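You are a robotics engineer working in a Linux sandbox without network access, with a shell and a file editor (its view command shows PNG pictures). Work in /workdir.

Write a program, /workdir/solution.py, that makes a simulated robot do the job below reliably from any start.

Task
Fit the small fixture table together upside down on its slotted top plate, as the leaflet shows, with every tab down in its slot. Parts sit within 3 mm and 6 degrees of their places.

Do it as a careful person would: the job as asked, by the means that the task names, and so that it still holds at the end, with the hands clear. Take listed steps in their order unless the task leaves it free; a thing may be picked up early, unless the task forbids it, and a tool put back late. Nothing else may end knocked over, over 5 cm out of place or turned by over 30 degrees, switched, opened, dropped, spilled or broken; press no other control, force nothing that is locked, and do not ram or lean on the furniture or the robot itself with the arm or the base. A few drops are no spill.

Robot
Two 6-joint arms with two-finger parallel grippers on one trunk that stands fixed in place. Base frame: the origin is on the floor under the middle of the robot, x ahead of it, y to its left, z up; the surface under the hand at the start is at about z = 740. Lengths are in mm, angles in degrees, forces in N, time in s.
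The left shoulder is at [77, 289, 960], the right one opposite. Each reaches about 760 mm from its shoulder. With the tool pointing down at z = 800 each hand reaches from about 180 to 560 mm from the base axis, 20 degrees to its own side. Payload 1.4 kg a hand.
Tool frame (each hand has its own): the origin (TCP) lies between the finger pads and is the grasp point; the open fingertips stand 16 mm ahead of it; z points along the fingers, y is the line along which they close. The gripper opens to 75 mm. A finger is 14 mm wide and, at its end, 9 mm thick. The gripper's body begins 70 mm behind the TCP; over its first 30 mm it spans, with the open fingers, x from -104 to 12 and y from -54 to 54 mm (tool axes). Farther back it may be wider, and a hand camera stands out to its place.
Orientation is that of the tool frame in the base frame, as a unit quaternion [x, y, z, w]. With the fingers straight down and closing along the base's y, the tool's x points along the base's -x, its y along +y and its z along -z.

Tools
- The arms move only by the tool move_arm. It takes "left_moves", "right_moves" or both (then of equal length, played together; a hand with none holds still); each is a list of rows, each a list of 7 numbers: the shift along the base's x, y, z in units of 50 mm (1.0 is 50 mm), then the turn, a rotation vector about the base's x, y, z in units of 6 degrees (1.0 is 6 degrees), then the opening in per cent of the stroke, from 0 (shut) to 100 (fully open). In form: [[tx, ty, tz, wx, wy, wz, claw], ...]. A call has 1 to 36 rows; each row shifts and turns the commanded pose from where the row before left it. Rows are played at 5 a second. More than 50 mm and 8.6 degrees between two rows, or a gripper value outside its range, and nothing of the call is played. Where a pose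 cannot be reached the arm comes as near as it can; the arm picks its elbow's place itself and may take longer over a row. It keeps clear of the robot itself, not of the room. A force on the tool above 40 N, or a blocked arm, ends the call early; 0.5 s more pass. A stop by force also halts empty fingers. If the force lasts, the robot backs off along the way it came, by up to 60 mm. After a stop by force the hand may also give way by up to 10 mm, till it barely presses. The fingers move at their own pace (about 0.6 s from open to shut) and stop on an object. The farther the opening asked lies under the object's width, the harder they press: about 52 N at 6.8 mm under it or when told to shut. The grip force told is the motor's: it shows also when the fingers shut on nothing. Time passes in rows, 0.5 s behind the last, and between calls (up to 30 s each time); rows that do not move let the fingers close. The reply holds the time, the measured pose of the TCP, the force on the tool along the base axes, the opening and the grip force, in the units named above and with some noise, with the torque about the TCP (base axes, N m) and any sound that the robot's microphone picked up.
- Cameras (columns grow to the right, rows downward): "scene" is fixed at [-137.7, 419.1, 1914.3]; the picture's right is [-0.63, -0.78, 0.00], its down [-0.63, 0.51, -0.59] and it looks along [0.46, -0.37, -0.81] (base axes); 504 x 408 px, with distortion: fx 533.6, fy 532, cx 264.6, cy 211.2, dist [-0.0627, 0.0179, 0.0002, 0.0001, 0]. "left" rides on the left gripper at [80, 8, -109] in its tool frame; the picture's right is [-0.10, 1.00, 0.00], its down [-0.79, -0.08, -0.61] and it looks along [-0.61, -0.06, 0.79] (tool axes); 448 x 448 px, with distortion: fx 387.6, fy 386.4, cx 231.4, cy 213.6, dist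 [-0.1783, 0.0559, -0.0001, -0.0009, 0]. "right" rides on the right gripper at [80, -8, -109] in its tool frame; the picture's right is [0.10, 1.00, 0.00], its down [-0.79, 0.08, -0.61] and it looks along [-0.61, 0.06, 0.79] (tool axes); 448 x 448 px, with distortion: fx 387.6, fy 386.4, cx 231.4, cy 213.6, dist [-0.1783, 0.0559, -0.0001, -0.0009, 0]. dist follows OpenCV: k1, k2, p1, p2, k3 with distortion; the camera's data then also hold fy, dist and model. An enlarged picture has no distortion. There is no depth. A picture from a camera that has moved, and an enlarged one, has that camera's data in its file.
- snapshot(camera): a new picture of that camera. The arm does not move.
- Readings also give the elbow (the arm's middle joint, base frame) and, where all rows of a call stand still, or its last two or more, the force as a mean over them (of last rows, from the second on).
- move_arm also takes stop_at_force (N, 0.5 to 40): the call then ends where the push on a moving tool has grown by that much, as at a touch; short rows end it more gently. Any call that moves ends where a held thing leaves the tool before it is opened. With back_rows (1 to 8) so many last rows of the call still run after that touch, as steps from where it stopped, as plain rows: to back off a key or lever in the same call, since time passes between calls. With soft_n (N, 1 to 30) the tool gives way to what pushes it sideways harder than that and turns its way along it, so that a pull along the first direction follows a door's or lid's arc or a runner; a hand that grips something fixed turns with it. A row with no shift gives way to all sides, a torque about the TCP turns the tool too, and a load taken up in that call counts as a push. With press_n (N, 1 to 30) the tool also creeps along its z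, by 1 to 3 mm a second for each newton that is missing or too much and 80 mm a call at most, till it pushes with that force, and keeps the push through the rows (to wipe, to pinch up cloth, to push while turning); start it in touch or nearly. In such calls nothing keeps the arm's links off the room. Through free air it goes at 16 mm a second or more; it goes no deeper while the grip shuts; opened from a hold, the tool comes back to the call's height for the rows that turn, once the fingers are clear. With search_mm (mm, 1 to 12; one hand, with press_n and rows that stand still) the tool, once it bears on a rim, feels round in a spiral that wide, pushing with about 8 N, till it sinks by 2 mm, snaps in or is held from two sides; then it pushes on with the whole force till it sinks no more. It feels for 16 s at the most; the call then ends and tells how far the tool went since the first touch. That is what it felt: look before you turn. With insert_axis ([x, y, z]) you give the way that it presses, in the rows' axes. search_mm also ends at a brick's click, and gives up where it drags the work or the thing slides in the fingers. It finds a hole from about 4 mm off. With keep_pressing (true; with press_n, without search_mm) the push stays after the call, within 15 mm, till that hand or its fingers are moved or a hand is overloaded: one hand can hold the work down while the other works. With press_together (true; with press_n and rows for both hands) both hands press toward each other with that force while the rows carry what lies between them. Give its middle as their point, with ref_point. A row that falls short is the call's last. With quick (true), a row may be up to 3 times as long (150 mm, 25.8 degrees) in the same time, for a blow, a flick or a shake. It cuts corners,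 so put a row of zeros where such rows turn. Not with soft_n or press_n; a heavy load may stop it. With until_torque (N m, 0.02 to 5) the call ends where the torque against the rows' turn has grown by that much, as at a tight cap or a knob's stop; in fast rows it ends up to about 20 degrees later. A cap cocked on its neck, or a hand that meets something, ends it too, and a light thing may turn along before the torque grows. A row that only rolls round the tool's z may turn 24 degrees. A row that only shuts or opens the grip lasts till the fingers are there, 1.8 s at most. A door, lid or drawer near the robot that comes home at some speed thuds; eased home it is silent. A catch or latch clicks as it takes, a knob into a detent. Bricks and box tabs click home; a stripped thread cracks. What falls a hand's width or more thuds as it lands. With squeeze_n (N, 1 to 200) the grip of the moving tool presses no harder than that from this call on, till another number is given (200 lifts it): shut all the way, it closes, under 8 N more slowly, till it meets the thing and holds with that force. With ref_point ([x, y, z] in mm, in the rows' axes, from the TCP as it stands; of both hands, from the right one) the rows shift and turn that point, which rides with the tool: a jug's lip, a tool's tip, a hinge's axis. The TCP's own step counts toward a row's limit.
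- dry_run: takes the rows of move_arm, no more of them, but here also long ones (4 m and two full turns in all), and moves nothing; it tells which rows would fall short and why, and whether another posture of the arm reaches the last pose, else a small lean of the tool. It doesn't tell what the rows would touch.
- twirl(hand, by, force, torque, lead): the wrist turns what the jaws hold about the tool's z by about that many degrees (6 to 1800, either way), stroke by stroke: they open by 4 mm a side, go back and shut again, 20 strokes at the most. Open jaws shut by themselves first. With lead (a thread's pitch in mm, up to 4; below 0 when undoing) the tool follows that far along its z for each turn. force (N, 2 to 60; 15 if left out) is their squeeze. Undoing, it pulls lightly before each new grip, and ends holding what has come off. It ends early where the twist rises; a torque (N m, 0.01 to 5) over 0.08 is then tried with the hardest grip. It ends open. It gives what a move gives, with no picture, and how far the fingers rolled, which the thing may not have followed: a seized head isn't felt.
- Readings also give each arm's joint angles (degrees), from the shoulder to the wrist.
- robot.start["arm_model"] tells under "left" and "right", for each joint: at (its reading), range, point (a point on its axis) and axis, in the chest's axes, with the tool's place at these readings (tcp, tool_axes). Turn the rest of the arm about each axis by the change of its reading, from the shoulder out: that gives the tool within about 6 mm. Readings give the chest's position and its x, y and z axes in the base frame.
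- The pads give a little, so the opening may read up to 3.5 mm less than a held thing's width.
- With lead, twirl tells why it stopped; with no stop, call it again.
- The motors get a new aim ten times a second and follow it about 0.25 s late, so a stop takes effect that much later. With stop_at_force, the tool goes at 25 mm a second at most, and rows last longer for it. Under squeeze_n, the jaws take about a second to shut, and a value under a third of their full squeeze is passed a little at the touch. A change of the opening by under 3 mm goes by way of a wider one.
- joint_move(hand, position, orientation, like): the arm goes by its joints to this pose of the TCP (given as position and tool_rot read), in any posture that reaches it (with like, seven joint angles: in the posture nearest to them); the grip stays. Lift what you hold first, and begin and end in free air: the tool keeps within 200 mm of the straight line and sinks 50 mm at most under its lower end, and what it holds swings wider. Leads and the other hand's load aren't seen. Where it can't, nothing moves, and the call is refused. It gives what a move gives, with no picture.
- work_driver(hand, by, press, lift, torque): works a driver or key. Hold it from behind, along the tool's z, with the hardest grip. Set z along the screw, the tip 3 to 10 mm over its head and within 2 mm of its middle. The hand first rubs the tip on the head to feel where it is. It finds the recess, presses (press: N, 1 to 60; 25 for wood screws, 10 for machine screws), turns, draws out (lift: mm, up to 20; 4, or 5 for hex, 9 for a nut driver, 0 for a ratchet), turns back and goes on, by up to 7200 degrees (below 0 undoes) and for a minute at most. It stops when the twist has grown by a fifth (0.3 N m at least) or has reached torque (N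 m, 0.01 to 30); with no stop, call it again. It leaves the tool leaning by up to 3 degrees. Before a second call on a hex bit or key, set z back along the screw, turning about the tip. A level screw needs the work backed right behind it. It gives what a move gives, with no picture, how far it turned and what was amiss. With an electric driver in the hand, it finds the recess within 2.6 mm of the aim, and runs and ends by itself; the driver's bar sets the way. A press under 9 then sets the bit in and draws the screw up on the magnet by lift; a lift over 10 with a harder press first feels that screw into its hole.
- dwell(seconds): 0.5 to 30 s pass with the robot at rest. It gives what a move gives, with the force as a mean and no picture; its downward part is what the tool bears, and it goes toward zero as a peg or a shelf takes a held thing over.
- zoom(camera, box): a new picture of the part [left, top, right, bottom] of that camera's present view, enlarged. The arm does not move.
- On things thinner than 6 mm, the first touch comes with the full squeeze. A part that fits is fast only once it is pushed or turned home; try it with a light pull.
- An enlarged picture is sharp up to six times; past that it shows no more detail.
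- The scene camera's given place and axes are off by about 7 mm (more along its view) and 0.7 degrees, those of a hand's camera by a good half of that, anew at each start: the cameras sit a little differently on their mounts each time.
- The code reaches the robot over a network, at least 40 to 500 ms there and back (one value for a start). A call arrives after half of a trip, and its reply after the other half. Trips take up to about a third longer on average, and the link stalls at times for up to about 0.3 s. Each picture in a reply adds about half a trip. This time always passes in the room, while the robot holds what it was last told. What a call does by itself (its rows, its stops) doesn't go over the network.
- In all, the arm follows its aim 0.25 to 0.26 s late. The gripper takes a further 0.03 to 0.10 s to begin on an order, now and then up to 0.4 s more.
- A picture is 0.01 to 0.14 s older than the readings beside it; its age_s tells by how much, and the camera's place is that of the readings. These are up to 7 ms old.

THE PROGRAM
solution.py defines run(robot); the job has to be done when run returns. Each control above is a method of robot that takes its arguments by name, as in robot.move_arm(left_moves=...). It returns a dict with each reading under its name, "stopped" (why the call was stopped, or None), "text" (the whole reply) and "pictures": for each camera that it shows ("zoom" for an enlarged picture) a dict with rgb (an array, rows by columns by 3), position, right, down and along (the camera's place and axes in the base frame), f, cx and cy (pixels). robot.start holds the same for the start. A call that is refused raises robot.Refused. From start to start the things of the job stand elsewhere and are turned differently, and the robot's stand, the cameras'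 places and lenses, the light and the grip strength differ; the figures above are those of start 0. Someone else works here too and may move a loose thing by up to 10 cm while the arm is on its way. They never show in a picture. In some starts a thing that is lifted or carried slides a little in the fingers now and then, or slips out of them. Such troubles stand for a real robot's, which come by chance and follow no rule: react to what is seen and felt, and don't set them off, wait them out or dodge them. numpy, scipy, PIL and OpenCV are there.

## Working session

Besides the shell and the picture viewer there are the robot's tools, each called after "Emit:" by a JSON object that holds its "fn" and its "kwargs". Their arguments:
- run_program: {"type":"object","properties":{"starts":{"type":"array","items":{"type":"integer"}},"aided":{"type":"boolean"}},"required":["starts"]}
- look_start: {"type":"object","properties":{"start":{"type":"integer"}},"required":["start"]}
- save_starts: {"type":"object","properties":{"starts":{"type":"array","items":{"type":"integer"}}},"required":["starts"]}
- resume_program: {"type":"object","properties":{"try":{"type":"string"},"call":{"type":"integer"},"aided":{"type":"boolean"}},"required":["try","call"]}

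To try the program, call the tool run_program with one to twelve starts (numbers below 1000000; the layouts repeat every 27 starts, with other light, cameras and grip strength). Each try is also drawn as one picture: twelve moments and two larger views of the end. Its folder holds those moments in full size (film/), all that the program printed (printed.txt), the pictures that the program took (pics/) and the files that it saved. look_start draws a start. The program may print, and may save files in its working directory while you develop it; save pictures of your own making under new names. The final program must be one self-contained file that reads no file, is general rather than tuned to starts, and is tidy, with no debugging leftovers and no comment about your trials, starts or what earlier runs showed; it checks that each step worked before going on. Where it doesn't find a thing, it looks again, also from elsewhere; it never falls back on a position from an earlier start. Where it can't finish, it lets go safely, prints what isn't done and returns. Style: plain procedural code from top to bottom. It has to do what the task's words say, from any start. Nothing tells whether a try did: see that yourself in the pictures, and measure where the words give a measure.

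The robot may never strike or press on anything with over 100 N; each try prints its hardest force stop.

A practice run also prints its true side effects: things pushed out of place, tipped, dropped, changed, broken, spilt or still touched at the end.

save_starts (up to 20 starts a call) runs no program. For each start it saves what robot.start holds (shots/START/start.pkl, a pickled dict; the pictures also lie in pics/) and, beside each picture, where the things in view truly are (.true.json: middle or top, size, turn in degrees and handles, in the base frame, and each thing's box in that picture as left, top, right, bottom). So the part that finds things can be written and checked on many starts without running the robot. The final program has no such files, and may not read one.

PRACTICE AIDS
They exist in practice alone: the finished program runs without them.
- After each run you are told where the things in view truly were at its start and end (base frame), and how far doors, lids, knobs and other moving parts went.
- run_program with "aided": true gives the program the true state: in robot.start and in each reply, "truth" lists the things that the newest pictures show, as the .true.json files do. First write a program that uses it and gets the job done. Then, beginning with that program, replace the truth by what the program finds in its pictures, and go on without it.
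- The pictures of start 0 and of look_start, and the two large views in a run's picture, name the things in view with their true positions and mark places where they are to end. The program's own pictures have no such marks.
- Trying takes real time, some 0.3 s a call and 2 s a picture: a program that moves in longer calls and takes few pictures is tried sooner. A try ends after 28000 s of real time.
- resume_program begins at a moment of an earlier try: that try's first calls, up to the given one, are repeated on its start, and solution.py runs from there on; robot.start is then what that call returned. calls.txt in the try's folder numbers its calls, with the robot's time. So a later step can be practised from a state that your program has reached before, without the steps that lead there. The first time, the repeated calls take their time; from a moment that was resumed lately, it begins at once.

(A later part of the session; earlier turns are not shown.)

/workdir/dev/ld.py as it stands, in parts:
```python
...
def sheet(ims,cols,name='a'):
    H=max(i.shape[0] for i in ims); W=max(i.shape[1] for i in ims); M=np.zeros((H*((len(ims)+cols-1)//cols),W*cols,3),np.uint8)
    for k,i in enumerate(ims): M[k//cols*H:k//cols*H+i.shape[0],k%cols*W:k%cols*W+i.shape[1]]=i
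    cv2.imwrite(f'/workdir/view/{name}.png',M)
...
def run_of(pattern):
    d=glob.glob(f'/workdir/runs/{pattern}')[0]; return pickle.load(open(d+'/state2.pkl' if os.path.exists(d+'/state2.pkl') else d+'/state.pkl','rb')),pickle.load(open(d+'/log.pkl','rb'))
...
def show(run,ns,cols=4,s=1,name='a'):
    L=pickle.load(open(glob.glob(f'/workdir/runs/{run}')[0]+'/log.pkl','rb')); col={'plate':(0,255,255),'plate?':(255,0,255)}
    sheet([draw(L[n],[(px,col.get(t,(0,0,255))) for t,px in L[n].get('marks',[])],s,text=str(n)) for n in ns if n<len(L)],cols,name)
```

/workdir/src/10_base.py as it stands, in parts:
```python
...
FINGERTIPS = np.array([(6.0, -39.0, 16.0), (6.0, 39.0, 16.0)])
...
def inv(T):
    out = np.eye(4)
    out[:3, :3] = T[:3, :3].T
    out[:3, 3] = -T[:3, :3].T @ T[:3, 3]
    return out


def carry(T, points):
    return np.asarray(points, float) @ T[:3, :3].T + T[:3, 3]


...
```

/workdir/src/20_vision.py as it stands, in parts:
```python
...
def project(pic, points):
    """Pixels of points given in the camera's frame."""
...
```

Emit:
{"fn": "run_program", "kwargs": {"starts": [4,2,16]}}

```text
start 4: the program ran to its end; ended at 369 s after 133 calls; force stops 0; side effects: ft rib0 is still touched; picture: runs/025_start4/film.png
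truly, at the start (base frame, mm): long rib middle [454.0, 307.0, 767.0], turned 0.0 degrees; long rib middle [454.0, 261.0, 767.0], turned 0.0 degrees; cross rib middle [494.0, -125.0, 767.0], turned 0.0 degrees; cross rib middle [494.0, -165.0, 767.0], turned 0.0 degrees; cross rib middle [494.0, -205.0, 767.0], turned 0.0 degrees; cross rib middle [494.0, -245.0, 767.0], turned 0.0 degrees; long apron middle [454.0, 399.0, 767.0], turned 0.0 degrees; long apron middle [454.0, 353.0, 767.0], turned 0.0 degrees; short apron middle [494.0, -285.0, 767.0], turned 0.0 degrees; short apron middle [494.0, -325.0, 767.0], turned 0.0 degrees; square leg middle [336.0, -451.0, 785.0], turned 77.0 degrees; square leg middle [522.0, -424.0, 785.0], turned -1.0 degrees; square leg middle [292.0, -125.0, 785.0], turned -166.0 degrees; drive roll middle [359.0, -575.0, 746.0], turned -90.0 degrees; pressure arm middle [446.0, -600.0, 754.0], turned -86.0 degrees; slotted top plate middle [439.0, 60.0, 743.0], turned -90.0 degrees
truly, at the end (base frame, mm): long rib middle [470.0, 59.0, 812.0], turned -87.0 degrees; long rib middle [454.0, 261.0, 767.0], turned 0.0 degrees; cross rib middle [494.0, -125.0, 767.0], turned 0.0 degrees; cross rib middle [494.0, -165.0, 767.0], turned 0.0 degrees; cross rib middle [494.0, -205.0, 767.0], turned 0.0 degrees; cross rib middle [494.0, -245.0, 767.0], turned 0.0 degrees; long apron middle [454.0, 399.0, 767.0], turned 0.0 degrees; long apron middle [454.0, 353.0, 767.0], turned 0.0 degrees; short apron middle [494.0, -285.0, 767.0], turned 0.0 degrees; short apron middle [494.0, -325.0, 767.0], turned 0.0 degrees; square leg middle [336.0, -451.0, 785.0], turned 77.0 degrees; square leg middle [522.0, -424.0, 785.0], turned -1.0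 degrees; square leg middle [292.0, -62.0, 785.0], turned 145.0 degrees; square leg middle [292.0, -125.0, 785.0], turned -166.0 degrees; slotted top plate middle [439.0, 60.0, 743.0], turned -90.0 degrees; drive roll middle [359.0, -575.0, 746.0], turned -90.0 degrees
MISHAP a long rib does not go into its seat 368.8

start 2: the program ran to its end; ended at 273 s after 120 calls; force stops 0; side effects: none; picture: runs/025_start2/film.png
truly, at the start (base frame, mm): long rib middle [404.0, 307.0, 767.0], turned 0.0 degrees; long rib middle [404.0, 261.0, 767.0], turned 0.0 degrees; cross rib middle [444.0, -125.0, 767.0], turned 0.0 degrees; cross rib middle [444.0, -165.0, 767.0], turned 0.0 degrees; cross rib middle [444.0, -205.0, 767.0], turned 0.0 degrees; cross rib middle [444.0, -245.0, 767.0], turned 0.0 degrees; long apron middle [404.0, 399.0, 767.0], turned 0.0 degrees; long apron middle [404.0, 353.0, 767.0], turned 0.0 degrees; short apron middle [444.0, -285.0, 767.0], turned 0.0 degrees; short apron middle [444.0, -325.0, 767.0], turned 0.0 degrees; square leg middle [350.0, -408.0, 785.0], turned -42.0 degrees; square leg middle [296.0, -135.0, 785.0], turned -79.0 degrees; square leg middle [243.0, -203.0, 785.0], turned -157.0 degrees; square leg middle [320.0, -349.0, 785.0], turned 165.0 degrees; drive roll middle [309.0, -575.0, 746.0], turned -90.0 degrees; pressure arm middle [396.0, -600.0, 754.0], turned -86.0 degrees
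truly, at the end (base frame, mm): long rib middle [428.0, 60.0, 761.0], turned -90.0 degrees; long rib middle [350.0, 60.0, 761.0], turned -90.0 degrees; cross rib middle [444.0, -125.0, 767.0], turned 0.0 degrees; cross rib middle [389.0, 86.0, 761.0], turned 0.0 degrees; cross rib middle [444.0, -205.0, 767.0], turned 0.0 degrees; cross rib middle [444.0, -245.0, 767.0], turned 0.0 degrees; long apron middle [404.0, 399.0, 767.0], turned 0.0 degrees; long apron middle [404.0, 353.0, 767.0], turned 0.0 degrees; short apron middle [444.0, -285.0, 767.0], turned 0.0 degrees; short apron middle [444.0, -325.0, 767.0], turned 0.0 degrees; square leg middle [350.0, -408.0, 785.0], turned -42.0 degrees; square leg middle [296.0, -135.0, 785.0], turned -79.0 degrees; square leg middle [243.0, -203.0, 785.0], turned -157.0 degrees; square leg middle [320.0, -349.0, 785.0], turned 165.0 degrees; slotted top plate middle [389.0, 60.0, 743.0], turned -90.0 degrees; leaflet middle [655.0, -21.0, 873.0], turned -91.0 degrees
MISHAP a cross rib is not where it was seen 272.3

start 16: the program ran to its end; ended at 423 s after 193 calls; force stops 0; side effects: ft side1 is still touched; picture: runs/025_start16/film.png
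truly, at the start (base frame, mm): long rib middle [454.0, 257.0, 767.0], turned 0.0 degrees; long rib middle [454.0, 211.0, 767.0], turned 0.0 degrees; cross rib middle [494.0, -175.0, 767.0], turned 0.0 degrees; cross rib middle [494.0, -215.0, 767.0], turned 0.0 degrees; cross rib middle [494.0, -255.0, 767.0], turned 0.0 degrees; cross rib middle [494.0, -295.0, 767.0], turned 0.0 degrees; long apron middle [454.0, 349.0, 767.0], turned 0.0 degrees; long apron middle [454.0, 303.0, 767.0], turned 0.0 degrees; short apron middle [494.0, -335.0, 767.0], turned 0.0 degrees; short apron middle [494.0, -375.0, 767.0], turned 0.0 degrees; square leg middle [368.0, -382.0, 785.0], turned -107.0 degrees; square leg middle [314.0, -37.0, 785.0], turned 169.0 degrees; square leg middle [293.0, -114.0, 785.0], turned 15.0 degrees; square leg middle [290.0, -313.0, 785.0], turned 125.0 degrees; drive roll middle [359.0, -625.0, 746.0], turned -90.0 degrees; pressure arm middle [446.0, -650.0, 754.0], turned -86.0 degrees
truly, at the end (base frame, mm): long rib middle [478.0, 10.0, 761.0], turned -90.0 degrees; long rib middle [400.0, 10.0, 761.0], turned -90.0 degrees; cross rib middle [439.0, -16.0, 761.0], turned 0.0 degrees; cross rib middle [439.0, 36.0, 761.0], turned 0.0 degrees; cross rib middle [439.0, 88.0, 761.0], turned 0.0 degrees; cross rib middle [439.0, -69.0, 761.0], turned 0.0 degrees; long apron middle [454.0, 349.0, 767.0], turned 0.0 degrees; long apron middle [454.0, 303.0, 767.0], turned 0.0 degrees; short apron middle [494.0, -335.0, 767.0], turned 0.0 degrees; short apron middle [494.0, -375.0, 767.0], turned 0.0 degrees; square leg middle [368.0, -382.0, 785.0], turned -107.0 degrees; square leg middle [350.0, -223.0, 785.0], turned 92.0 degrees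; square leg middle [293.0, -114.0, 785.0], turned 15.0 degrees; square leg middle [290.0, -313.0, 785.0], turned 125.0 degrees; drive roll middle [359.0, -625.0, 746.0], turned -90.0 degrees; slotted top plate middle [439.0, 10.0, 743.0], turned -90.0 degrees
MISHAP a pose is out of the left arm's reach 422.6
```

```bash
cd /workdir && cat runs/025_start16/log.txt | cut -c1-190
```

```text
[('leg', array([307., -44.])), ('leg', array([ 282., -119.])), ('leg', array([ 275., -318.])), ('leg', array([ 351., -390.])), ('long apron', array([456., 293.])), ('long rib', array([451., 
---- call 58
 114.7 MOVE  long rib left (20, 0.0) [451.1 200.4] [393.2   1.4] seat 
 152.3 inspect #28 long rib 0.98 [1.3 0.2 0.  0.  0.  0.3] [ 0.4  0.3  1.4 -0.  -0.  -0. ] []
 157.8 above  [ 1.3 -0.4  3.5 -0.1 -0.1  0. ]
 159.5 grasp  [-0.4  0.2 -0.7 -0.2  0.1 -0. ] 4.5
 159.5 held #29 0.62 74 [ 0.  -0.2 -0.   0.   0.   0. ]
 167.1 plate #30 0.90 165 [-2.9 -0.4 -2.6  0.1  0.2 -0.1] [0.2 0.2 0.2]
 167.1 held #30 0.66 79 [ 0.  -0.1 -0.   0.  -0.   0.1]
 168.1   feel  [ 0.  -0.  55.5  0.   0.   0. ] -> [-1.7  1.  54.2  0.2  0.1  0.3]
 169.6   feel  [-3.5 -3.5 19.  -3.5  2.2  0. ] -> [-5.4 -3.9 17.7 -3.2  2.6 -0. ]
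 171.5   feel  [-3.5 -3.5  7.  -3.5  2.2  0. ] -> [-3.2 -4.2  9.2 -3.4  2.3 -0.1]
 174.7   feel  [ 1.7  3.7  3.  -2.4  2.2  0. ] -> [ 1.   0.5  8.3 -3.7  1.6 -0.3]
 177.8   feel  [ 0.   0.   1.   2.1 -0.5  0. ] -> [-2.8  0.9  1.3  2.3  0.5  0.4]
 179.2   feel  [0. 0. 0. 0. 0. 0.] -> [-1.9  0.7  0.9  0.4  0.6  0. ]
 185.8 plate #31 0.93 326 [ 3.7  0.4  0.5 -0.  -0.1  0.1] [0.1 0.1 0.3]
---- call 79
 185.8 MOVE  long rib left (20, 0.0) [453.4 247.6] [471.3  -0.9] seat 
 192.9 inspect #32 long rib 0.96 [0.8 0.1 0.  0.  0.  0. ] [ 0.1  0.4  1.5 -0.  -0.1 -0.1] []
 198.3 above  [ 0.6 -0.3  2.9 -0.1 -0.2  0.2]
 200.2 grasp  [ 0.4 -0.   0.1  0.  -0.1 -0.2] 4.5
 200.2 held #33 0.68 82 [ 0.  -0.1 -0.   0.   0.  -0.2]
 207.7 plate #34 0.86 145 [-3.7 -0.1 -3.2  0.1  0.3 -0.2] [0.1 0.2 0.3]
 207.7 held #34 0.55 66 [ 0.  -0.1 -0.1  0.   0.   0.3]
 208.7   feel  [ 0.   0.  55.5  0.   0.   0. ] -> [-0.5  0.5 57.   0.4 -0.2  0.2]
 210.1   feel  [-3.5 -3.5 19.  -3.5  2.2  0. ] -> [-3.8 -4.2 19.9 -3.3  2.1 -0.1]
 211.9   feel  [-3.5 -3.5  7.  -3.5  2.2  0. ] -> [-2.8 -3.8  8.5 -3.5  2.2  0. ]
 215.1   feel  [ 1.3  3.3  3.  -2.4  2.2  0. ] -> [ 0.1  0.2  3.5 -3.8  1.8 -0.1]
 218.3   feel  [ 0.   0.   1.   2.1 -0.5  0. ] -> [-2.2 -0.1  0.3  1.8  0.2  0.5]
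 219.7   feel  [0. 0. 0. 0. 0. 0.] -> [-0.8 -0.2  0.3  0.2  0.3  0.2]
 227.0 plate #35 0.88 268 [ 3.5  0.3  0.1 -0.  -0.   0.2] [0.1 0.1 0.3]
---- call 99
 227.0 MOVE  cross rib right (12, 0.0) [ 483.  -187.3] [431.9 -25.7] seat 
 239.4 inspect #36 cross rib 1.00 [-0.3  0.7  0.   0.   0.   0.3] [-0.6 -0.1  0.9  0.   0.  -0.1] []
 244.6 above  [-0.7  1.3  3.6  0.1 -0.3 -0.1]
 246.3 grasp  [ 0.6  1.6  0.7  0.7 -0.   0.2] 4.5
 246.3 held #37 0.75 75 [ 0.   0.3  0.  -0.  -0.   0. ]
 251.8 plate #38 0.91 83 [-1.8 -1.7 -1.8  0.   0.1  0.2] [0.2 0.2 0.3]
 251.8 held #38 0.75 75 [ 0.  -0.  -0.  -0.  -0.  -0.1]
 253.5   feel  [ 0.   0.  44.5  0.   0.   0. ] -> [ 1.   1.8 44.6  0.   0.  -0. ]
 255.5   feel  [ 0.   0.  29.5  0.   0.   0. ] -> [-1.7 -2.4 22.6 -0.4  0.6  0. ]
 259.1   feel  [0.  0.  7.6 0.  0.  0. ] -> [-0.3 -1.1  0.4 -0.   0.4 -0.3]
 260.4   feel  [0. 0. 0. 0. 0. 0.] -> [-1.  -0.8 -0.8 -0.   0.3 -0.2]
 267.3 plate #39 0.96 352 [ 0.5  2.1  0.5  0.2  0.1 -0.1] [0.1 0.1 0.2]
---- call 118
 267.3 MOVE  cross rib right (12, 0.0) [ 479.5 -307. ] [429.2 -77.9] seat 
 273.5 inspect #40 cross rib 1.00 [ 0.7 -1.8  0.   0.   0.   0.3] [-0.8 -0.1  1.3  0.  -0.  -0.3] []
 278.7 above  [ 0.8 -0.3  2.9 -0.1 -0.4 -0. ]
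 280.5 grasp  [ 0.6  0.1  0.6 -0.1 -0.2 -0.1] 4.4
 280.5 held #41 0.68 68 [ 0.   0.5  0.  -0.  -0.   0.1]
 286.4 plate #42 0.97 195 [-0.4 -1.8 -1.  -0.1  0.3  0. ] [0.1 0.1 0.2]
 286.4 held #42 0.67 67 [ 0. -0.  0. -0.  0. -0.]
 288.1   feel  [ 0.   0.  44.5  0.   0.   0. ] -> [-1.5  0.9 43.9  0.3  0.1 -0.1]
 290.2   feel  [ 0.   0.  29.5  0.   0.   0. ] -> [-2.9 -1.3 24.3 -0.   0.4 -0. ]
 293.8   feel  [0.  0.  9.3 0.  0.  0. ] -> [-0.4 -0.8  1.  -0.3 -0.1 -0.2]
 295.0   feel  [0. 0. 0. 0. 0. 0.] -> [-1.2  0.1 -1.4 -0.5  0.1  0.2]
 301.6 plate #43 0.97 336 [1.1 1.6 1.  0.1 0.1 0. ] [0.1 0.1 0.2]
---- call 136
 301.6 MOVE  cross rib right (20, 0.0) [ 481.5 -227.1] [432.5  26.8] seat 
 306.0 inspect #44 cross rib 1.00 [ 0.5 -0.4  0.   0.   0.   0. ] [-0.6 -0.3  1.4  0.  -0.  -0.2] []
 310.9 above  [-0.4  1.2  4.6  0.1 -0.1  0.2]
 312.6 grasp  [-0.3  0.8 -0.3  0.3 -0.2  0.2] 4.2
 312.6 held #45 0.85 85 [ 0.   0.4  0.   0.  -0.   0.1]
 318.5 plate #46 0.88 186 [-0.  -3.  -1.8 -0.1  0.2 -0.2] [0.1 0.1 0.1]
 318.5 held #46 0.79 79 [ 0.  0.  0.  0. -0. -0.]
 320.1   feel  [ 0.   0.  44.5  0.   0.   0. ] -> [ 0.4  1.3 45.8  0.3 -0.1  0.1]
 322.4   feel  [ 0.   0.  29.5  0.   0.   0. ] -> [-1.3 -3.8 21.6 -0.7  0.6 -0.2]
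 325.9   feel  [0.  0.  6.6 0.  0.  0. ] -> [-1.9 -2.6 15.8 -0.3  0.4  0.1]
 329.4   feel  [0.  0.  0.8 0.  0.  0. ] -> [-1.3 -0.2 -0.6 -0.1  0.1 -0.1]
 330.7   feel  [0. 0. 0. 0. 0. 0.] -> [-3.2  0.8 -1.8 -0.3  0.4  0.2]
 337.0 plate #47 0.95 419 [-0.3  3.6  0.4  0.2  0.1  0.2] [0.1 0.1 0.1]
---- call 155
 337.0 MOVE  cross rib right (20, 0.0) [ 480.3 -267.4] [433.6  80. ] seat 
 341.8 inspect #48 cross rib 1.00 [ 1.5 -0.9  0.   0.   0.   0.3] [-1.   0.2  1.4  0.  -0.  -0.3] []
 346.6 above  [ 1.4  1.   3.7  0.4 -0.5  0.1]
 348.4 grasp  [ 0.8  2.2 -0.1  0.3 -0.3  0.1] 4.0
 348.4 held #49 0.81 81 [ 0.   0.4  0.  -0.  -0.   0. ]
 355.7 plate #50 0.91 166 [ 0.6 -2.1 -1.1 -0.2  0.2 -0.1] [0.1 0.1 0.1]
 355.7 held #50 0.86 86 [ 0. -0.  0.  0.  0. -0.]
 357.4   feel  [ 0.   0.  44.5  0.   0.   0. ] -> [-0.8 -0.1 43.6 -0.1 -0.   0.2]
 359.4   feel  [ 0.   0.  29.5  0.   0.   0. ] -> [-3.8 -1.4 23.1 -0.3  0.8 -0.1]
 362.9   feel  [0.  0.  8.1 0.  0.  0. ] -> [-2.3  0.   0.2 -0.4  0.1  0. ]
 364.1   feel  [0. 0. 0. 0. 0. 0.] -> [-2.6 -0.4 -2.7 -0.2  0.4  0. ]
 370.3 plate #51 0.97 406 [0.2 2.  0.6 0.2 0.1 0. ] [0.1 0.1 0.2]
---- call 173
 370.3 MOVE  leg right (20, 0.0) [306.8 -43.9] [ 342. -232.]  
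 387.0 inspect #52 leg 0.98 [ 0.8  1.   0.   0.   0.  -0.6] [ 0.   0.  -0.4  0.  -0.  -0. ] []
 391.7 above  [-1.3  1.2  3.9  0.2  0.1  0. ]
 394.0 grasp  [-2.7 -0.8 -0.4  0.2  0.4  0.1] 31.3
 394.0 held #53 0.69 75 [ 0.7  0.5  0.8 -0.  -0.4  0.1]
 403.1   feel  [0. 0. 0. 0. 0. 0.] -> [-4.9 -0.7 -0.8 -0.2  0.8  0.1]
---- call 185
 407.1 MOVE  long apron left (20, 0.0) [456.1 293. ] [508.   -0.9] seat 
 415.5 inspect #54 long apron 0.95 [1.2 0.7 0.  0.  0.  0. ] [-1.7 -0.   1.6 -0.  -0.   0.3] []
 420.9 above  [ 0.9 -0.4  3.4  0.3  0.1 -0.1]
 422.6 grasp  [ 0.1  0.1  0.2  0.  -0.2 -0. ] 4.3
 422.6 held #55 0.71 91 [-0.  -0.2 -0.   0.   0.  -0. ]
MISHAP a pose is out of the left arm's reach
```

```bash
cd /workdir && cat runs/025_start4/log.txt | cut -c1-190; cat runs/025_start2/log.txt | cut -c1-190
```

```text
[('leg', array([291., -68.])), ('leg', array([ 289., -132.])), ('leg', array([ 325., -457.])), ('leg', array([ 513., -437.])), ('long apron', array([462., 343.])), ('long rib', array([458., 
---- call 58
 142.7 MOVE  long rib left (20, 0.0) [459.3 296.9] [478.6  49.3] seat 
 180.6 inspect #28 long rib 0.98 [2.7 0.3 0.  0.  0.  0. ] [1.3 0.3 0.3 0.  0.1 0.1] []
 187.2 above  [ 0.   0.   2.9 -0.1  0.1  0. ]
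 189.8 grasp  [-0.  -4.3  0.2 -0.9 -0.2  1.7] 4.4
 189.8 held #29 0.23 28 [ 0.  -1.6  0.  -0.  -0.1 -0.3]
 198.3 plate #30 0.99 220 [-3.9  1.4 -2.7  0.1 -0.   0. ] [0.1 0.2 0.2]
 198.3 held #30 0.35 42 [ 0.  -1.2  0.  -0.  -0.1  0.4]
 200.3   feel  [ 0.   0.  55.5  0.   0.   0. ] -> [-1.1 -1.4 50.9 -0.6  0.6  0.1]
 202.1   feel  [-3.5 -3.5 19.  -3.5  2.2  0. ] -> [-2.6 -5.4 16.8 -3.6  2.1 -0.3]
 204.3   feel  [-3.5 -3.5  7.  -3.5  2.2  0. ] -> [-3.5 -5.6  7.3 -4.   2.1 -0.2]
 207.9   feel  [ 2.   5.1  3.  -2.4  2.2  0. ] -> [ 1.1  3.4  5.1 -3.4  1.5 -0.6]
 211.3   feel  [ 0.   0.   1.   2.1 -0.5  0. ] -> [-2.   3.4  4.9  2.7 -0.2  0.7]
 213.9   feel  [ 0.   0.   1.  -2.1  0.   0. ] -> [-1.3  5.3  4.8 -0.3  0.3 -1.4]
 215.7   feel  [0. 0. 0. 0. 0. 0.] -> [-1.6  4.5  4.8  0.9  0.1 -0.9]
 219.7   feel  [0. 0. 0. 0. 0. 0.] -> [-2.8  0.9  4.8  0.3  0.4 -0.3]
 223.6   feel  [0. 0. 0. 0. 0. 0.] -> [-0.3  7.8  3.8  1.7 -0.3 -0.8]
 226.8   feel  [ 0.   0.  55.5  0.   0.   0. ] -> [-2.7 -1.8 46.5 -0.6  0.3  0. ]
 226.8 plate #31 1.00 239 [-0.1 -1.3 -2.   0.1 -0.  -0.2] [0.1 0.1 0.2]
 226.8 held #31 0.32 38 [ 0.  -1.5  0.1 -0.  -0.1  0.5]
 228.7   feel  [ 0.   0.  55.5  0.   0.   0. ] -> [-2.2 -1.6 47.6 -0.6  0.2  0.2]
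 230.5   feel  [ 3.5  3.5 19.   3.5 -2.2  0. ] -> [ 0.9  1.5 11.6  2.9 -1.7  0.1]
 232.7   feel  [ 3.5  3.5  7.   3.5 -2.2  0. ] -> [ 1.4  0.3  6.3  2.9 -1.8  0. ]
 236.3   feel  [ 0.1  0.   3.   2.4 -2.2  0. ] -> [-3.1 -2.1  4.9  2.9 -1.  -0.1]
 239.7   feel  [ 0.   0.   1.  -2.1  0.5  0. ] -> [-0.8  5.3  3.9 -1.2 -0.1  1.3]
 242.3   feel  [0.  0.  1.  2.1 0.  0. ] -> [ 1.8 -0.7  4.4  2.5 -0.1 -1.9]
 244.0   feel  [0. 0. 0. 0. 0. 0.] -> [ 0.  -0.2  3.7  0.7 -0.1 -0.6]
 247.9   feel  [0. 0. 0. 0. 0. 0.] -> [-3.2 -0.2  4.7  0.2  0.4  0.1]
 251.8   feel  [0. 0. 0. 0. 0. 0.] -> [-2.7 -3.7  3.8 -0.2 -0.  -0.4]
 255.1   feel  [ 0.   0.  55.5  0.   0.   0. ] -> [-1.7 -2.1 50.1 -0.5 -0.  -0.2]
 255.1 plate #32 1.00 232 [-0.1  0.5 -2.3  0.1 -0.   0. ] [0.1 0.1 0.2]
 255.1 held #32 0.32 38 [ 0.  -1.5  0.  -0.  -0.   0.5]
 256.9   feel  [ 0.   0.  55.5  0.   0.   0. ] -> [-1.2 -1.9 50.6 -0.5 -0.1 -0.2]
 258.8   feel  [ 3.5 -3.5 19.  -3.5 -2.2  0. ] -> [ 3.8 -5.5 22.2 -3.2 -2.   0. ]
 261.0   feel  [ 3.5 -3.5  7.  -3.5 -2.2  0. ] -> [ 2.  -5.7  6.2 -3.9 -2.   0.1]
 264.6   feel  [-0.5  5.2  3.  -2.4 -2.2  0. ] -> [-3.8  5.2  5.4 -2.6 -1.5  0.5]
 268.0   feel  [0.  0.  1.  2.1 0.5 0. ] -> [-0.7  1.8  4.1  2.5  0.3 -0.8]
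 270.6   feel  [ 0.   0.   1.  -2.1  0.   0. ] -> [-3.   4.7  3.7 -1.3  0.1  0.5]
 272.4   feel  [0. 0. 0. 0. 0. 0.] -> [-1.6  3.1  4.1  0.4 -0.1  0.1]
 276.4   feel  [0. 0. 0. 0. 0. 0.] -> [-2.1  2.2  4.1  0.6 -0.2  0.1]
 280.4   feel  [0. 0. 0. 0. 0. 0.] -> [-4.  -0.1  4.   0.1 -0.1  0. ]
 283.6   feel  [ 0.   0.  55.5  0.   0.   0. ] -> [-1.6 -0.3 49.5 -0.4 -0.2  0. ]
 283.6 plate #33 1.00 227 [-0.1 -0.1 -2.1  0.1 -0.1 -0. ] [0.1 0.1 0.2]
 283.6 held #33 0.29 35 [ 0.  -1.4  0.  -0.  -0.   0.5]
 285.6   feel  [ 0.   0.  55.5  0.   0.   0. ] -> [-1.5 -0.2 49.5 -0.4 -0.2  0. ]
 287.4   feel  [-3.5  3.5 19.   3.5  2.2  0. ] -> [-4.1  5.6 22.2  3.7  1.8  0.1]
 289.6   feel  [-3.5  3.5  7.   3.5  2.2  0. ] -> [-5.2  1.2  7.1  3.1  2.3 -0. ]
 293.2   feel  [ 3.7 -0.7  3.   2.4  2.2  0. ] -> [ 8.7 -1.2  5.4  2.1  0.8 -0.1]
 296.6   feel  [ 0.   0.   1.  -2.1 -0.5  0. ] -> [ 5.2  2.2  4.1 -1.  -0.7 -1.2]
 299.2   feel  [0.  0.  1.  2.1 0.  0. ] -> [ 3.7  1.3  4.8  2.2 -0.5  0.8]
 301.0   feel  [0. 0. 0. 0. 0. 0.] -> [ 3.1  2.1  3.1  0.8 -0.3 -0. ]
 304.9   feel  [0. 0. 0. 0. 0. 0.] -> [-0.9 -0.2  4.3  0.2 -0.3 -0.1]
 308.8   feel  [0. 0. 0. 0. 0. 0.] -> [ 0.2 -0.7  3.8 -0.  -0.3 -0.3]
 312.0   feel  [ 0.   0.  55.5  0.   0.   0. ] -> [-0.8 -1.  46.5 -0.6  0.1 -0. ]
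 312.0 plate #34 1.00 234 [ 0.3  0.2 -1.9  0.1 -0.1  0. ] [0.1 0.1 0.2]
 312.0 held #34 0.29 35 [ 0.  -1.6 -0.  -0.   0.   0.5]
 313.9   feel  [ 0.   0.  55.5  0.   0.   0. ] -> [-0.3 -1.3 46.3 -0.7  0.1 -0. ]
 315.7   feel  [-3.5 -3.5 19.  -3.5  2.2  0. ] -> [-3.6 -4.8 17.5 -3.6  2.1 -0. ]
 317.9   feel  [-3.5 -3.5  7.  -3.5  2.2  0. ] -> [-2.9 -5.3  7.2 -3.9  2.4 -0.2]
 321.5   feel  [ 1.4  4.8  3.  -2.4  2.2  0. ] -> [ 1.3  3.3  5.  -3.4  1.6 -0.6]
 325.0   feel  [ 0.   0.   1.   2.1 -0.5  0. ] -> [-0.1  1.7  3.8  2.1 -0.2  0.5]
 327.5   feel  [ 0.   0.   1.  -2.1  0.   0. ] -> [-0.3  5.1  3.6 -0.7  0.1 -1.7]
 329.3   feel  [0. 0. 0. 0. 0. 0.] -> [ 0.5  3.4  3.3  0.8  0.  -1.1]
 333.2   feel  [0. 0. 0. 0. 0. 0.] -> [-0.3  1.9  4.3  0.6 -0.2 -0.2]
 337.2   feel  [0. 0. 0. 0. 0. 0.] -> [-0.3  2.8  3.1  0.7 -0.2 -0.4]
 340.5   feel  [ 0.   0.  55.5  0.   0.   0. ] -> [-2.  -0.1 47.  -0.4  0.3 -0. ]
 340.5 plate #35 0.99 225 [-0.2 -0.2 -2.2  0.1 -0.  -0. ] [0.1 0.1 0.2]
 340.5 held #35 0.26 31 [ 0.  -1.5 -0.  -0.   0.   0.5]
 342.4   feel  [ 0.   0.  55.5  0.   0.   0. ] -> [-1.8 -0.1 47.5 -0.4  0.3  0. ]
 344.2   feel  [ 3.5  3.5 19.   3.5 -2.2  0. ] -> [ 2.1  3.1 13.9  3.  -1.9  0.1]
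 346.4   feel  [ 3.5  3.5  7.   3.5 -2.2  0. ] -> [ 0.7  0.5  5.6  3.2 -1.7 -0.1]
 350.0   feel  [ 0.8  0.   3.   2.4 -2.2  0. ] -> [-3.5 -0.6  4.3  3.  -0.8  0.1]
 353.4   feel  [ 0.   0.   1.  -2.1  0.5  0. ] -> [-1.2  4.1  4.2 -1.6  0.   0.9]
 356.0   feel  [0.  0.  1.  2.1 0.  0. ] -> [ 1.3  1.7  4.3  2.4 -0.4 -0.7]
 357.8   feel  [0. 0. 0. 0. 0. 0.] -> [-0.5  3.2  3.5  1.3 -0.2 -0.3]
 361.6   feel  [0. 0. 0. 0. 0. 0.] -> [-0.4 -1.3  4.4  0.1 -0.3 -0.1]
 365.6   feel  [0. 0. 0. 0. 0. 0.] -> [-1.2 -1.8  4.6  0.1 -0.  -0.3]
 368.8   feel  [ 0.   0.  55.5  0.   0.   0. ] -> [ 0.1 -1.1 50.2 -0.1 -0.1 -0.1]
MISHAP a long rib does not go into its seat
[('leg', array([ 292., -130.])), ('leg', array([ 240., -199.])), ('leg', array([ 354., -404.])), ('leg', array([ 323., -345.])), ('long apron', array([394., 360.])), ('long rib', array([394.
---- call 58
 115.2 MOVE  long rib left (20, 0.0) [393.4 314.3] [420.7  66.6] seat 
 152.5 inspect #28 long rib 0.94 [ 1.2 -0.8  0.   0.   0.   0.9] [-1.   0.1  1.8 -0.  -0.1 -0.1] []
 158.0 above  [ 0.8  0.4  2.9  0.1 -0.  -0.2]
 159.9 grasp  [ 1.  -1.3  0.3 -0.3  0.1  0. ] 4.4
 159.9 held #29 0.65 79 [ 0.1 -0.1  0.1  0.  -0.   0.1]
 167.0 plate #30 0.77 188 [-3.4  0.1 -2.5  0.2  0.2 -0.1] [0.1 0.2 0.2]
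 167.0 held #30 0.66 80 [ 0.  0.  0.  0.  0. -0.]
 168.1   feel  [ 0.   0.  55.5  0.   0.   0. ] -> [ 0.5 -0.5 56.5  0.2 -0.2  0.1]
 169.6   feel  [-3.5 -3.5 19.  -3.5  2.2  0. ] -> [-2.8 -4.1 20.  -3.6  2.3 -0. ]
 171.4   feel  [-3.5 -3.5  7.  -3.5  2.2  0. ] -> [-4.1 -4.5  8.9 -3.9  2.6  0.1]
 174.7   feel  [ 2.6  4.   3.  -2.4  2.2  0. ] -> [ 0.9  0.7  3.1 -3.6  1.9 -0.2]
 177.8   feel  [ 0.   0.   1.   2.1 -0.5  0. ] -> [-0.3 -0.1 -0.2  2.3  0.1  0.1]
 179.3   feel  [0. 0. 0. 0. 0. 0.] -> [-0.3  0.  -0.8  0.1  0.3  0.1]
 186.9 plate #31 0.85 317 [ 3.8  0.7  0.3  0.1 -0.1  0.1] [0.1 0.1 0.3]
---- call 79
 186.9 MOVE  long rib left (20, 0.0) [394.2 267.1] [343.9  66.3] seat 
 191.9 inspect #32 long rib 0.96 [ 0.2  0.6  0.   0.   0.  -0.3] [-0.1  0.6  1.7 -0.  -0.1 -0.2] []
 197.3 above  [-0.   1.3  2.4  0.2 -0.2  0.1]
 199.2 grasp  [-0.8 -0.7  0.1  0.5  0.2 -0.1] 4.4
 199.2 held #33 0.71 85 [ 0.  -0.2  0.1  0.  -0.1 -0.1]
 206.8 plate #34 0.83 115 [-3.2 -1.  -1.9  0.1  0.2 -0.2] [0.2 0.2 0.3]
 206.8 held #34 0.78 94 [ 0.   0.   0.   0.  -0.   0.2]
 207.8   feel  [ 0.  -0.  55.5  0.   0.   0. ] -> [ 0.2  2.1 55.5  0.2 -0.1  0.2]
 209.2   feel  [-3.5 -3.5 19.  -3.5  2.2  0. ] -> [-5.6 -7.  17.  -3.6  2.5 -0.2]
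 211.1   feel  [-3.5 -3.5  7.  -3.5  2.2  0. ] -> [-3.1 -3.6  9.1 -3.7  2.3 -0.2]
 214.3   feel  [ 1.6  3.1  3.  -2.4  2.2  0. ] -> [ 0.6  1.2  4.6 -3.8  1.8 -0.4]
 217.3   feel  [ 0.   0.   1.   2.1 -0.5  0. ] -> [-0.5  0.3  0.8  1.8 -0.   0.4]
 218.8   feel  [0. 0. 0. 0. 0. 0.] -> [-0.4  0.3  0.5  0.2  0.2  0.2]
 225.5 plate #35 0.89 283 [ 3.1  0.6  0.6  0.1 -0.3  0.2] [0.1 0.1 0.3]
---- call 99
 225.5 MOVE  cross rib right (12, 0.0) [ 442.3 -160. ] [382.3  92.8] seat 
 238.1 inspect #36 cross rib 1.00 [1.8 1.4 0.  0.  0.  0.3] [-0.1 -0.   0.9  0.   0.  -0.2] []
 243.1 above  [-0.3  1.2  4.5  0.  -0.2  0.2]
 244.9 grasp  [ 0.1  2.2 -1.6  0.7  0.2  0.4] 4.2
 244.9 held #37 0.83 83 [-0.   1.8  0.  -0.  -0.   0.2]
 250.7 plate #38 0.99 97 [ 0.4 -3.2 -2.5 -0.1  0.3 -0. ] [0.2 0.2 0.3]
 250.7 held #38 0.89 89 [ 0. -0.  0. -0. -0.  0.]
 252.4   feel  [ 0.   0.  44.5  0.   0.   0. ] -> [-0.7  1.  46.  -0.1 -0.3  0. ]
 254.4   feel  [ 0.   0.  29.5  0.   0.   0. ] -> [-2.2 -2.4 21.2 -0.9  0.5  0. ]
 258.2   feel  [0.  0.  6.2 0.  0.  0. ] -> [-1.2 -0.4 -0.1  0.   0.5 -0.2]
 259.4   feel  [0. 0. 0. 0. 0. 0.] -> [-3.1  1.3 -1.1 -0.   0.5  0. ]
 267.1 plate #39 0.99 389 [-0.2  3.2  0.8  0.2  0.3  0.1] [0.1 0.1 0.2]
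---- call 118
 267.1 MOVE  cross rib right (12, 0.0) [ 440.9 -119.7] [383.5  40.4] seat 
MISHAP a cross rib is not where it was seen
```

```bash
cd /workdir && cat > /tmp/v.py <<'E'
exec(open('/workdir/dev/ld.py').read())
show('025_start4',[28,29,30,31],2,2)
job,L=run_of('025_start4')
for a in job['arms']: print(a['side'],a['tips'],a['errors'],len(a['sights']))
for r in ('025_start2','025_start16'):
    job,L=run_of(r)
    for a in job['arms']: print(a['side'],a['tips'],a['errors'],len(a['sights']))
E
python /tmp/v.py
```

```text
left [[-0.22 -0.12]
 [ 0.32 -0.11]] [  0.77  -0.15  -1.2   -1.49  -1.02  -2.84   0.15  -0.45  -2.03   0.92  -0.58   1.98  -6.55   0.27  -0.82  -0.03 -12.44   1.13  -2.55   0.44   2.53  -2.7 ] 12
right [[-0.29 -0.18]
 [ 0.29 -0.12]] [-0.74 -0.8   0.03  0.73  1.05 -0.47  0.38 -0.76 -0.13  0.04  0.58 -1.98 -1.01 -0.27 -1.   -0.03 -0.73  1.11 10.63 -0.23  0.19 -0.16] 10
left [[-0.28 -0.1 ]
 [ 0.25 -0.14]] [-1.12 -0.41 -0.22  2.21 -1.6  -2.03  0.4  -0.76 -0.78  0.11  0.62  2.69 -0.99  0.33 -1.06  0.04  1.63 -0.78 -4.3  -0.15  0.19 -0.1 ] 12
right [[-0.28 -0.17]
 [ 0.27 -0.12]] [ 0.51 -0.57 -1.01 -0.37 -1.22 -0.55  0.19 -0.    0.45  1.67 -0.62 -2.69  0.85 -0.54 -0.9   0.02  0.95  2.44  0.13  0.38 -0.39 -0.14] 10
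left [[-0.3  -0.08]
 [ 0.26 -0.13]] [ 1.54 -0.4  -0.79 -0.55 -0.23 -0.28  0.34 -0.95 -0.37  0.14 -1.23  1.78 -1.45  0.1  -0.8  -0.06  2.87 -2.17  7.25  0.52  0.15 -0.38] 12
right [[-0.27 -0.17]
 [ 0.28 -0.12]] [-1.67  0.15 -0.98  4.1  -0.7   1.2   0.02 -0.56 -0.86  0.61  1.23 -1.78 -3.37 -0.59 -0.96 -0.07 -2.41  2.19  3.43 -0.01  0.61 -0.05] 12
```

View /workdir/view/a.png

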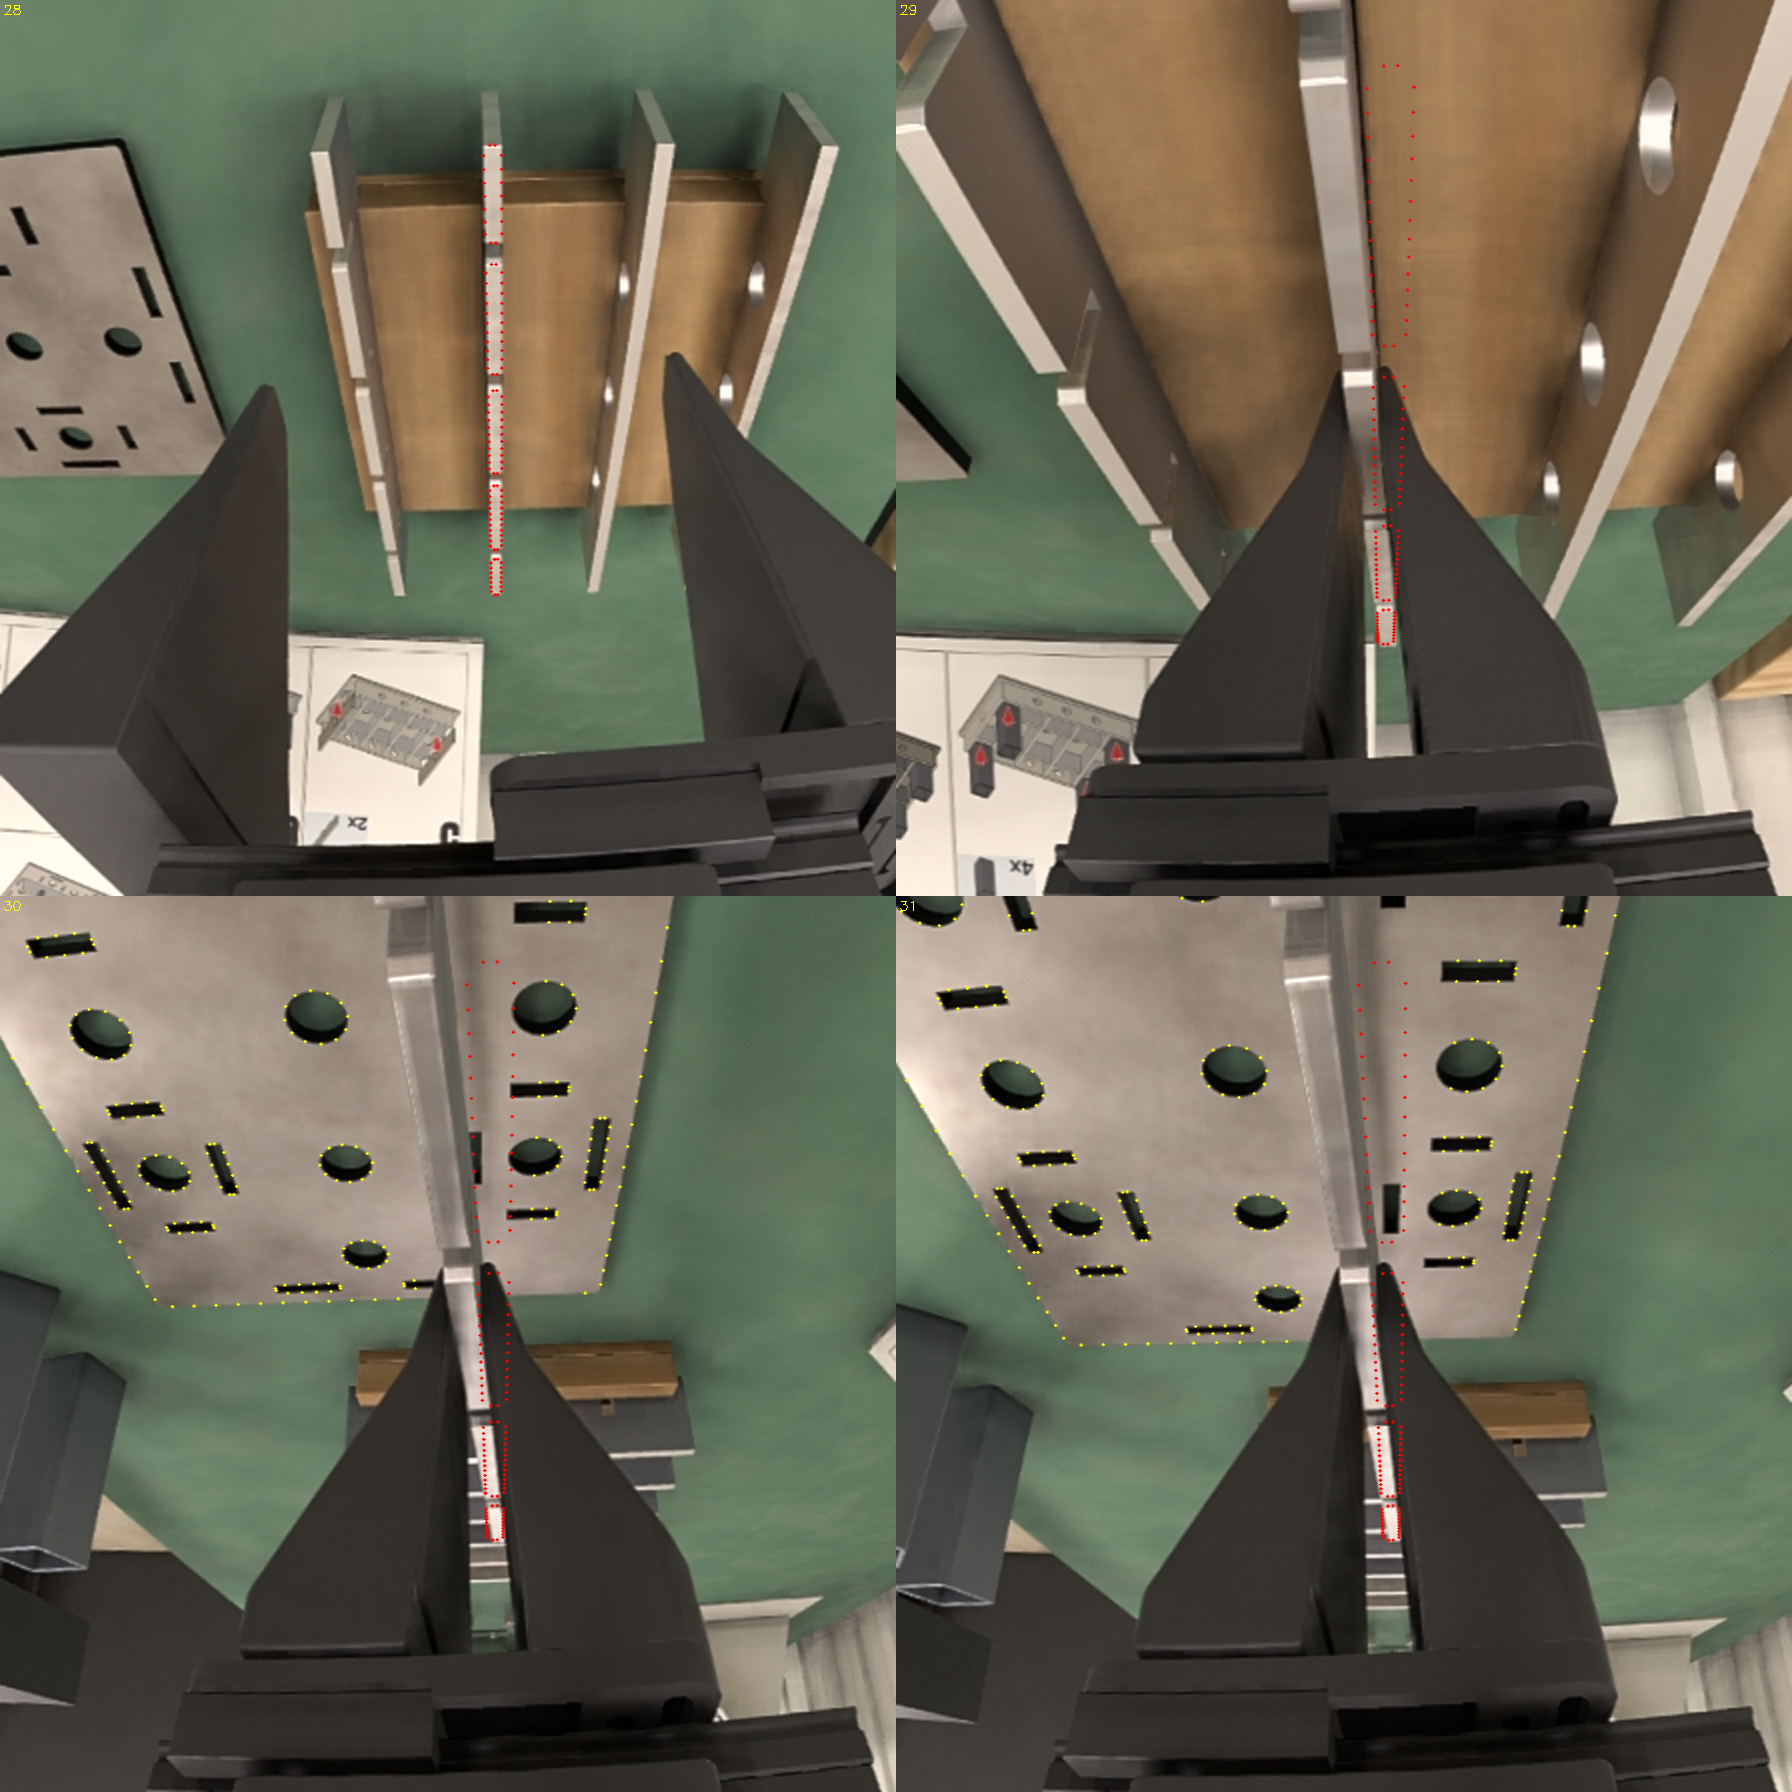

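```bash
cd /workdir && cat > /tmp/v.py <<'E'
exec(open('/workdir/dev/ld.py').read())
ims=[]
for r in ('025_start4','025_start2','025_start16'):
    job,L=run_of(r)
    for a in job['arms']:
        pics=[p for p in L[:28] if p['side']==a['side'] and p['opening']>70]
        print(r,a['side'],[p['n'] for p in pics],[p['opening'] for p in pics])
        b=np.max([p['rgb'] for p in pics],0)
        im=cv2.resize(b[140:240,90:390,::-1],None,fx=3,fy=3,interpolation=cv2.INTER_CUBIC)
        for u in project(pics[0],np.c_[a['tips'],[1,1]]*100): cv2.circle(im,tuple(((u-[90,140]+.5)*3).astype(int).tolist()),3,(0,0,255),-1)
        for u in project(pics[0],carry(inv(a['mount']),FINGERTIPS)): cv2.circle(im,tuple(((u-[90,140]+.5)*3).astype(int).tolist()),3,(0,255,255),-1)
        ims.append(im)
sheet(ims,2)
E
python /tmp/v.py
```

```text
025_start4 left [8, 9, 10, 11, 12, 13] [74.8, 74.8, 74.8, 74.8, 74.8, 74.8]
025_start4 right [22, 23, 24, 25, 26, 27] [74.5, 74.5, 74.5, 74.5, 74.5, 74.5]
025_start2 left [8, 9, 10, 11, 12, 13] [75.0, 75.0, 75.0, 75.0, 75.0, 75.0]
025_start2 right [22, 23, 24, 25, 26, 27] [75.0, 75.0, 75.0, 75.0, 75.0, 75.0]
025_start16 left [8, 9, 10, 11, 12, 13] [74.8, 74.8, 74.8, 74.8, 74.8, 74.8]
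025_start16 right [22, 23, 24, 25, 26, 27] [74.9, 74.9, 74.9, 74.9, 74.9, 74.9]
```

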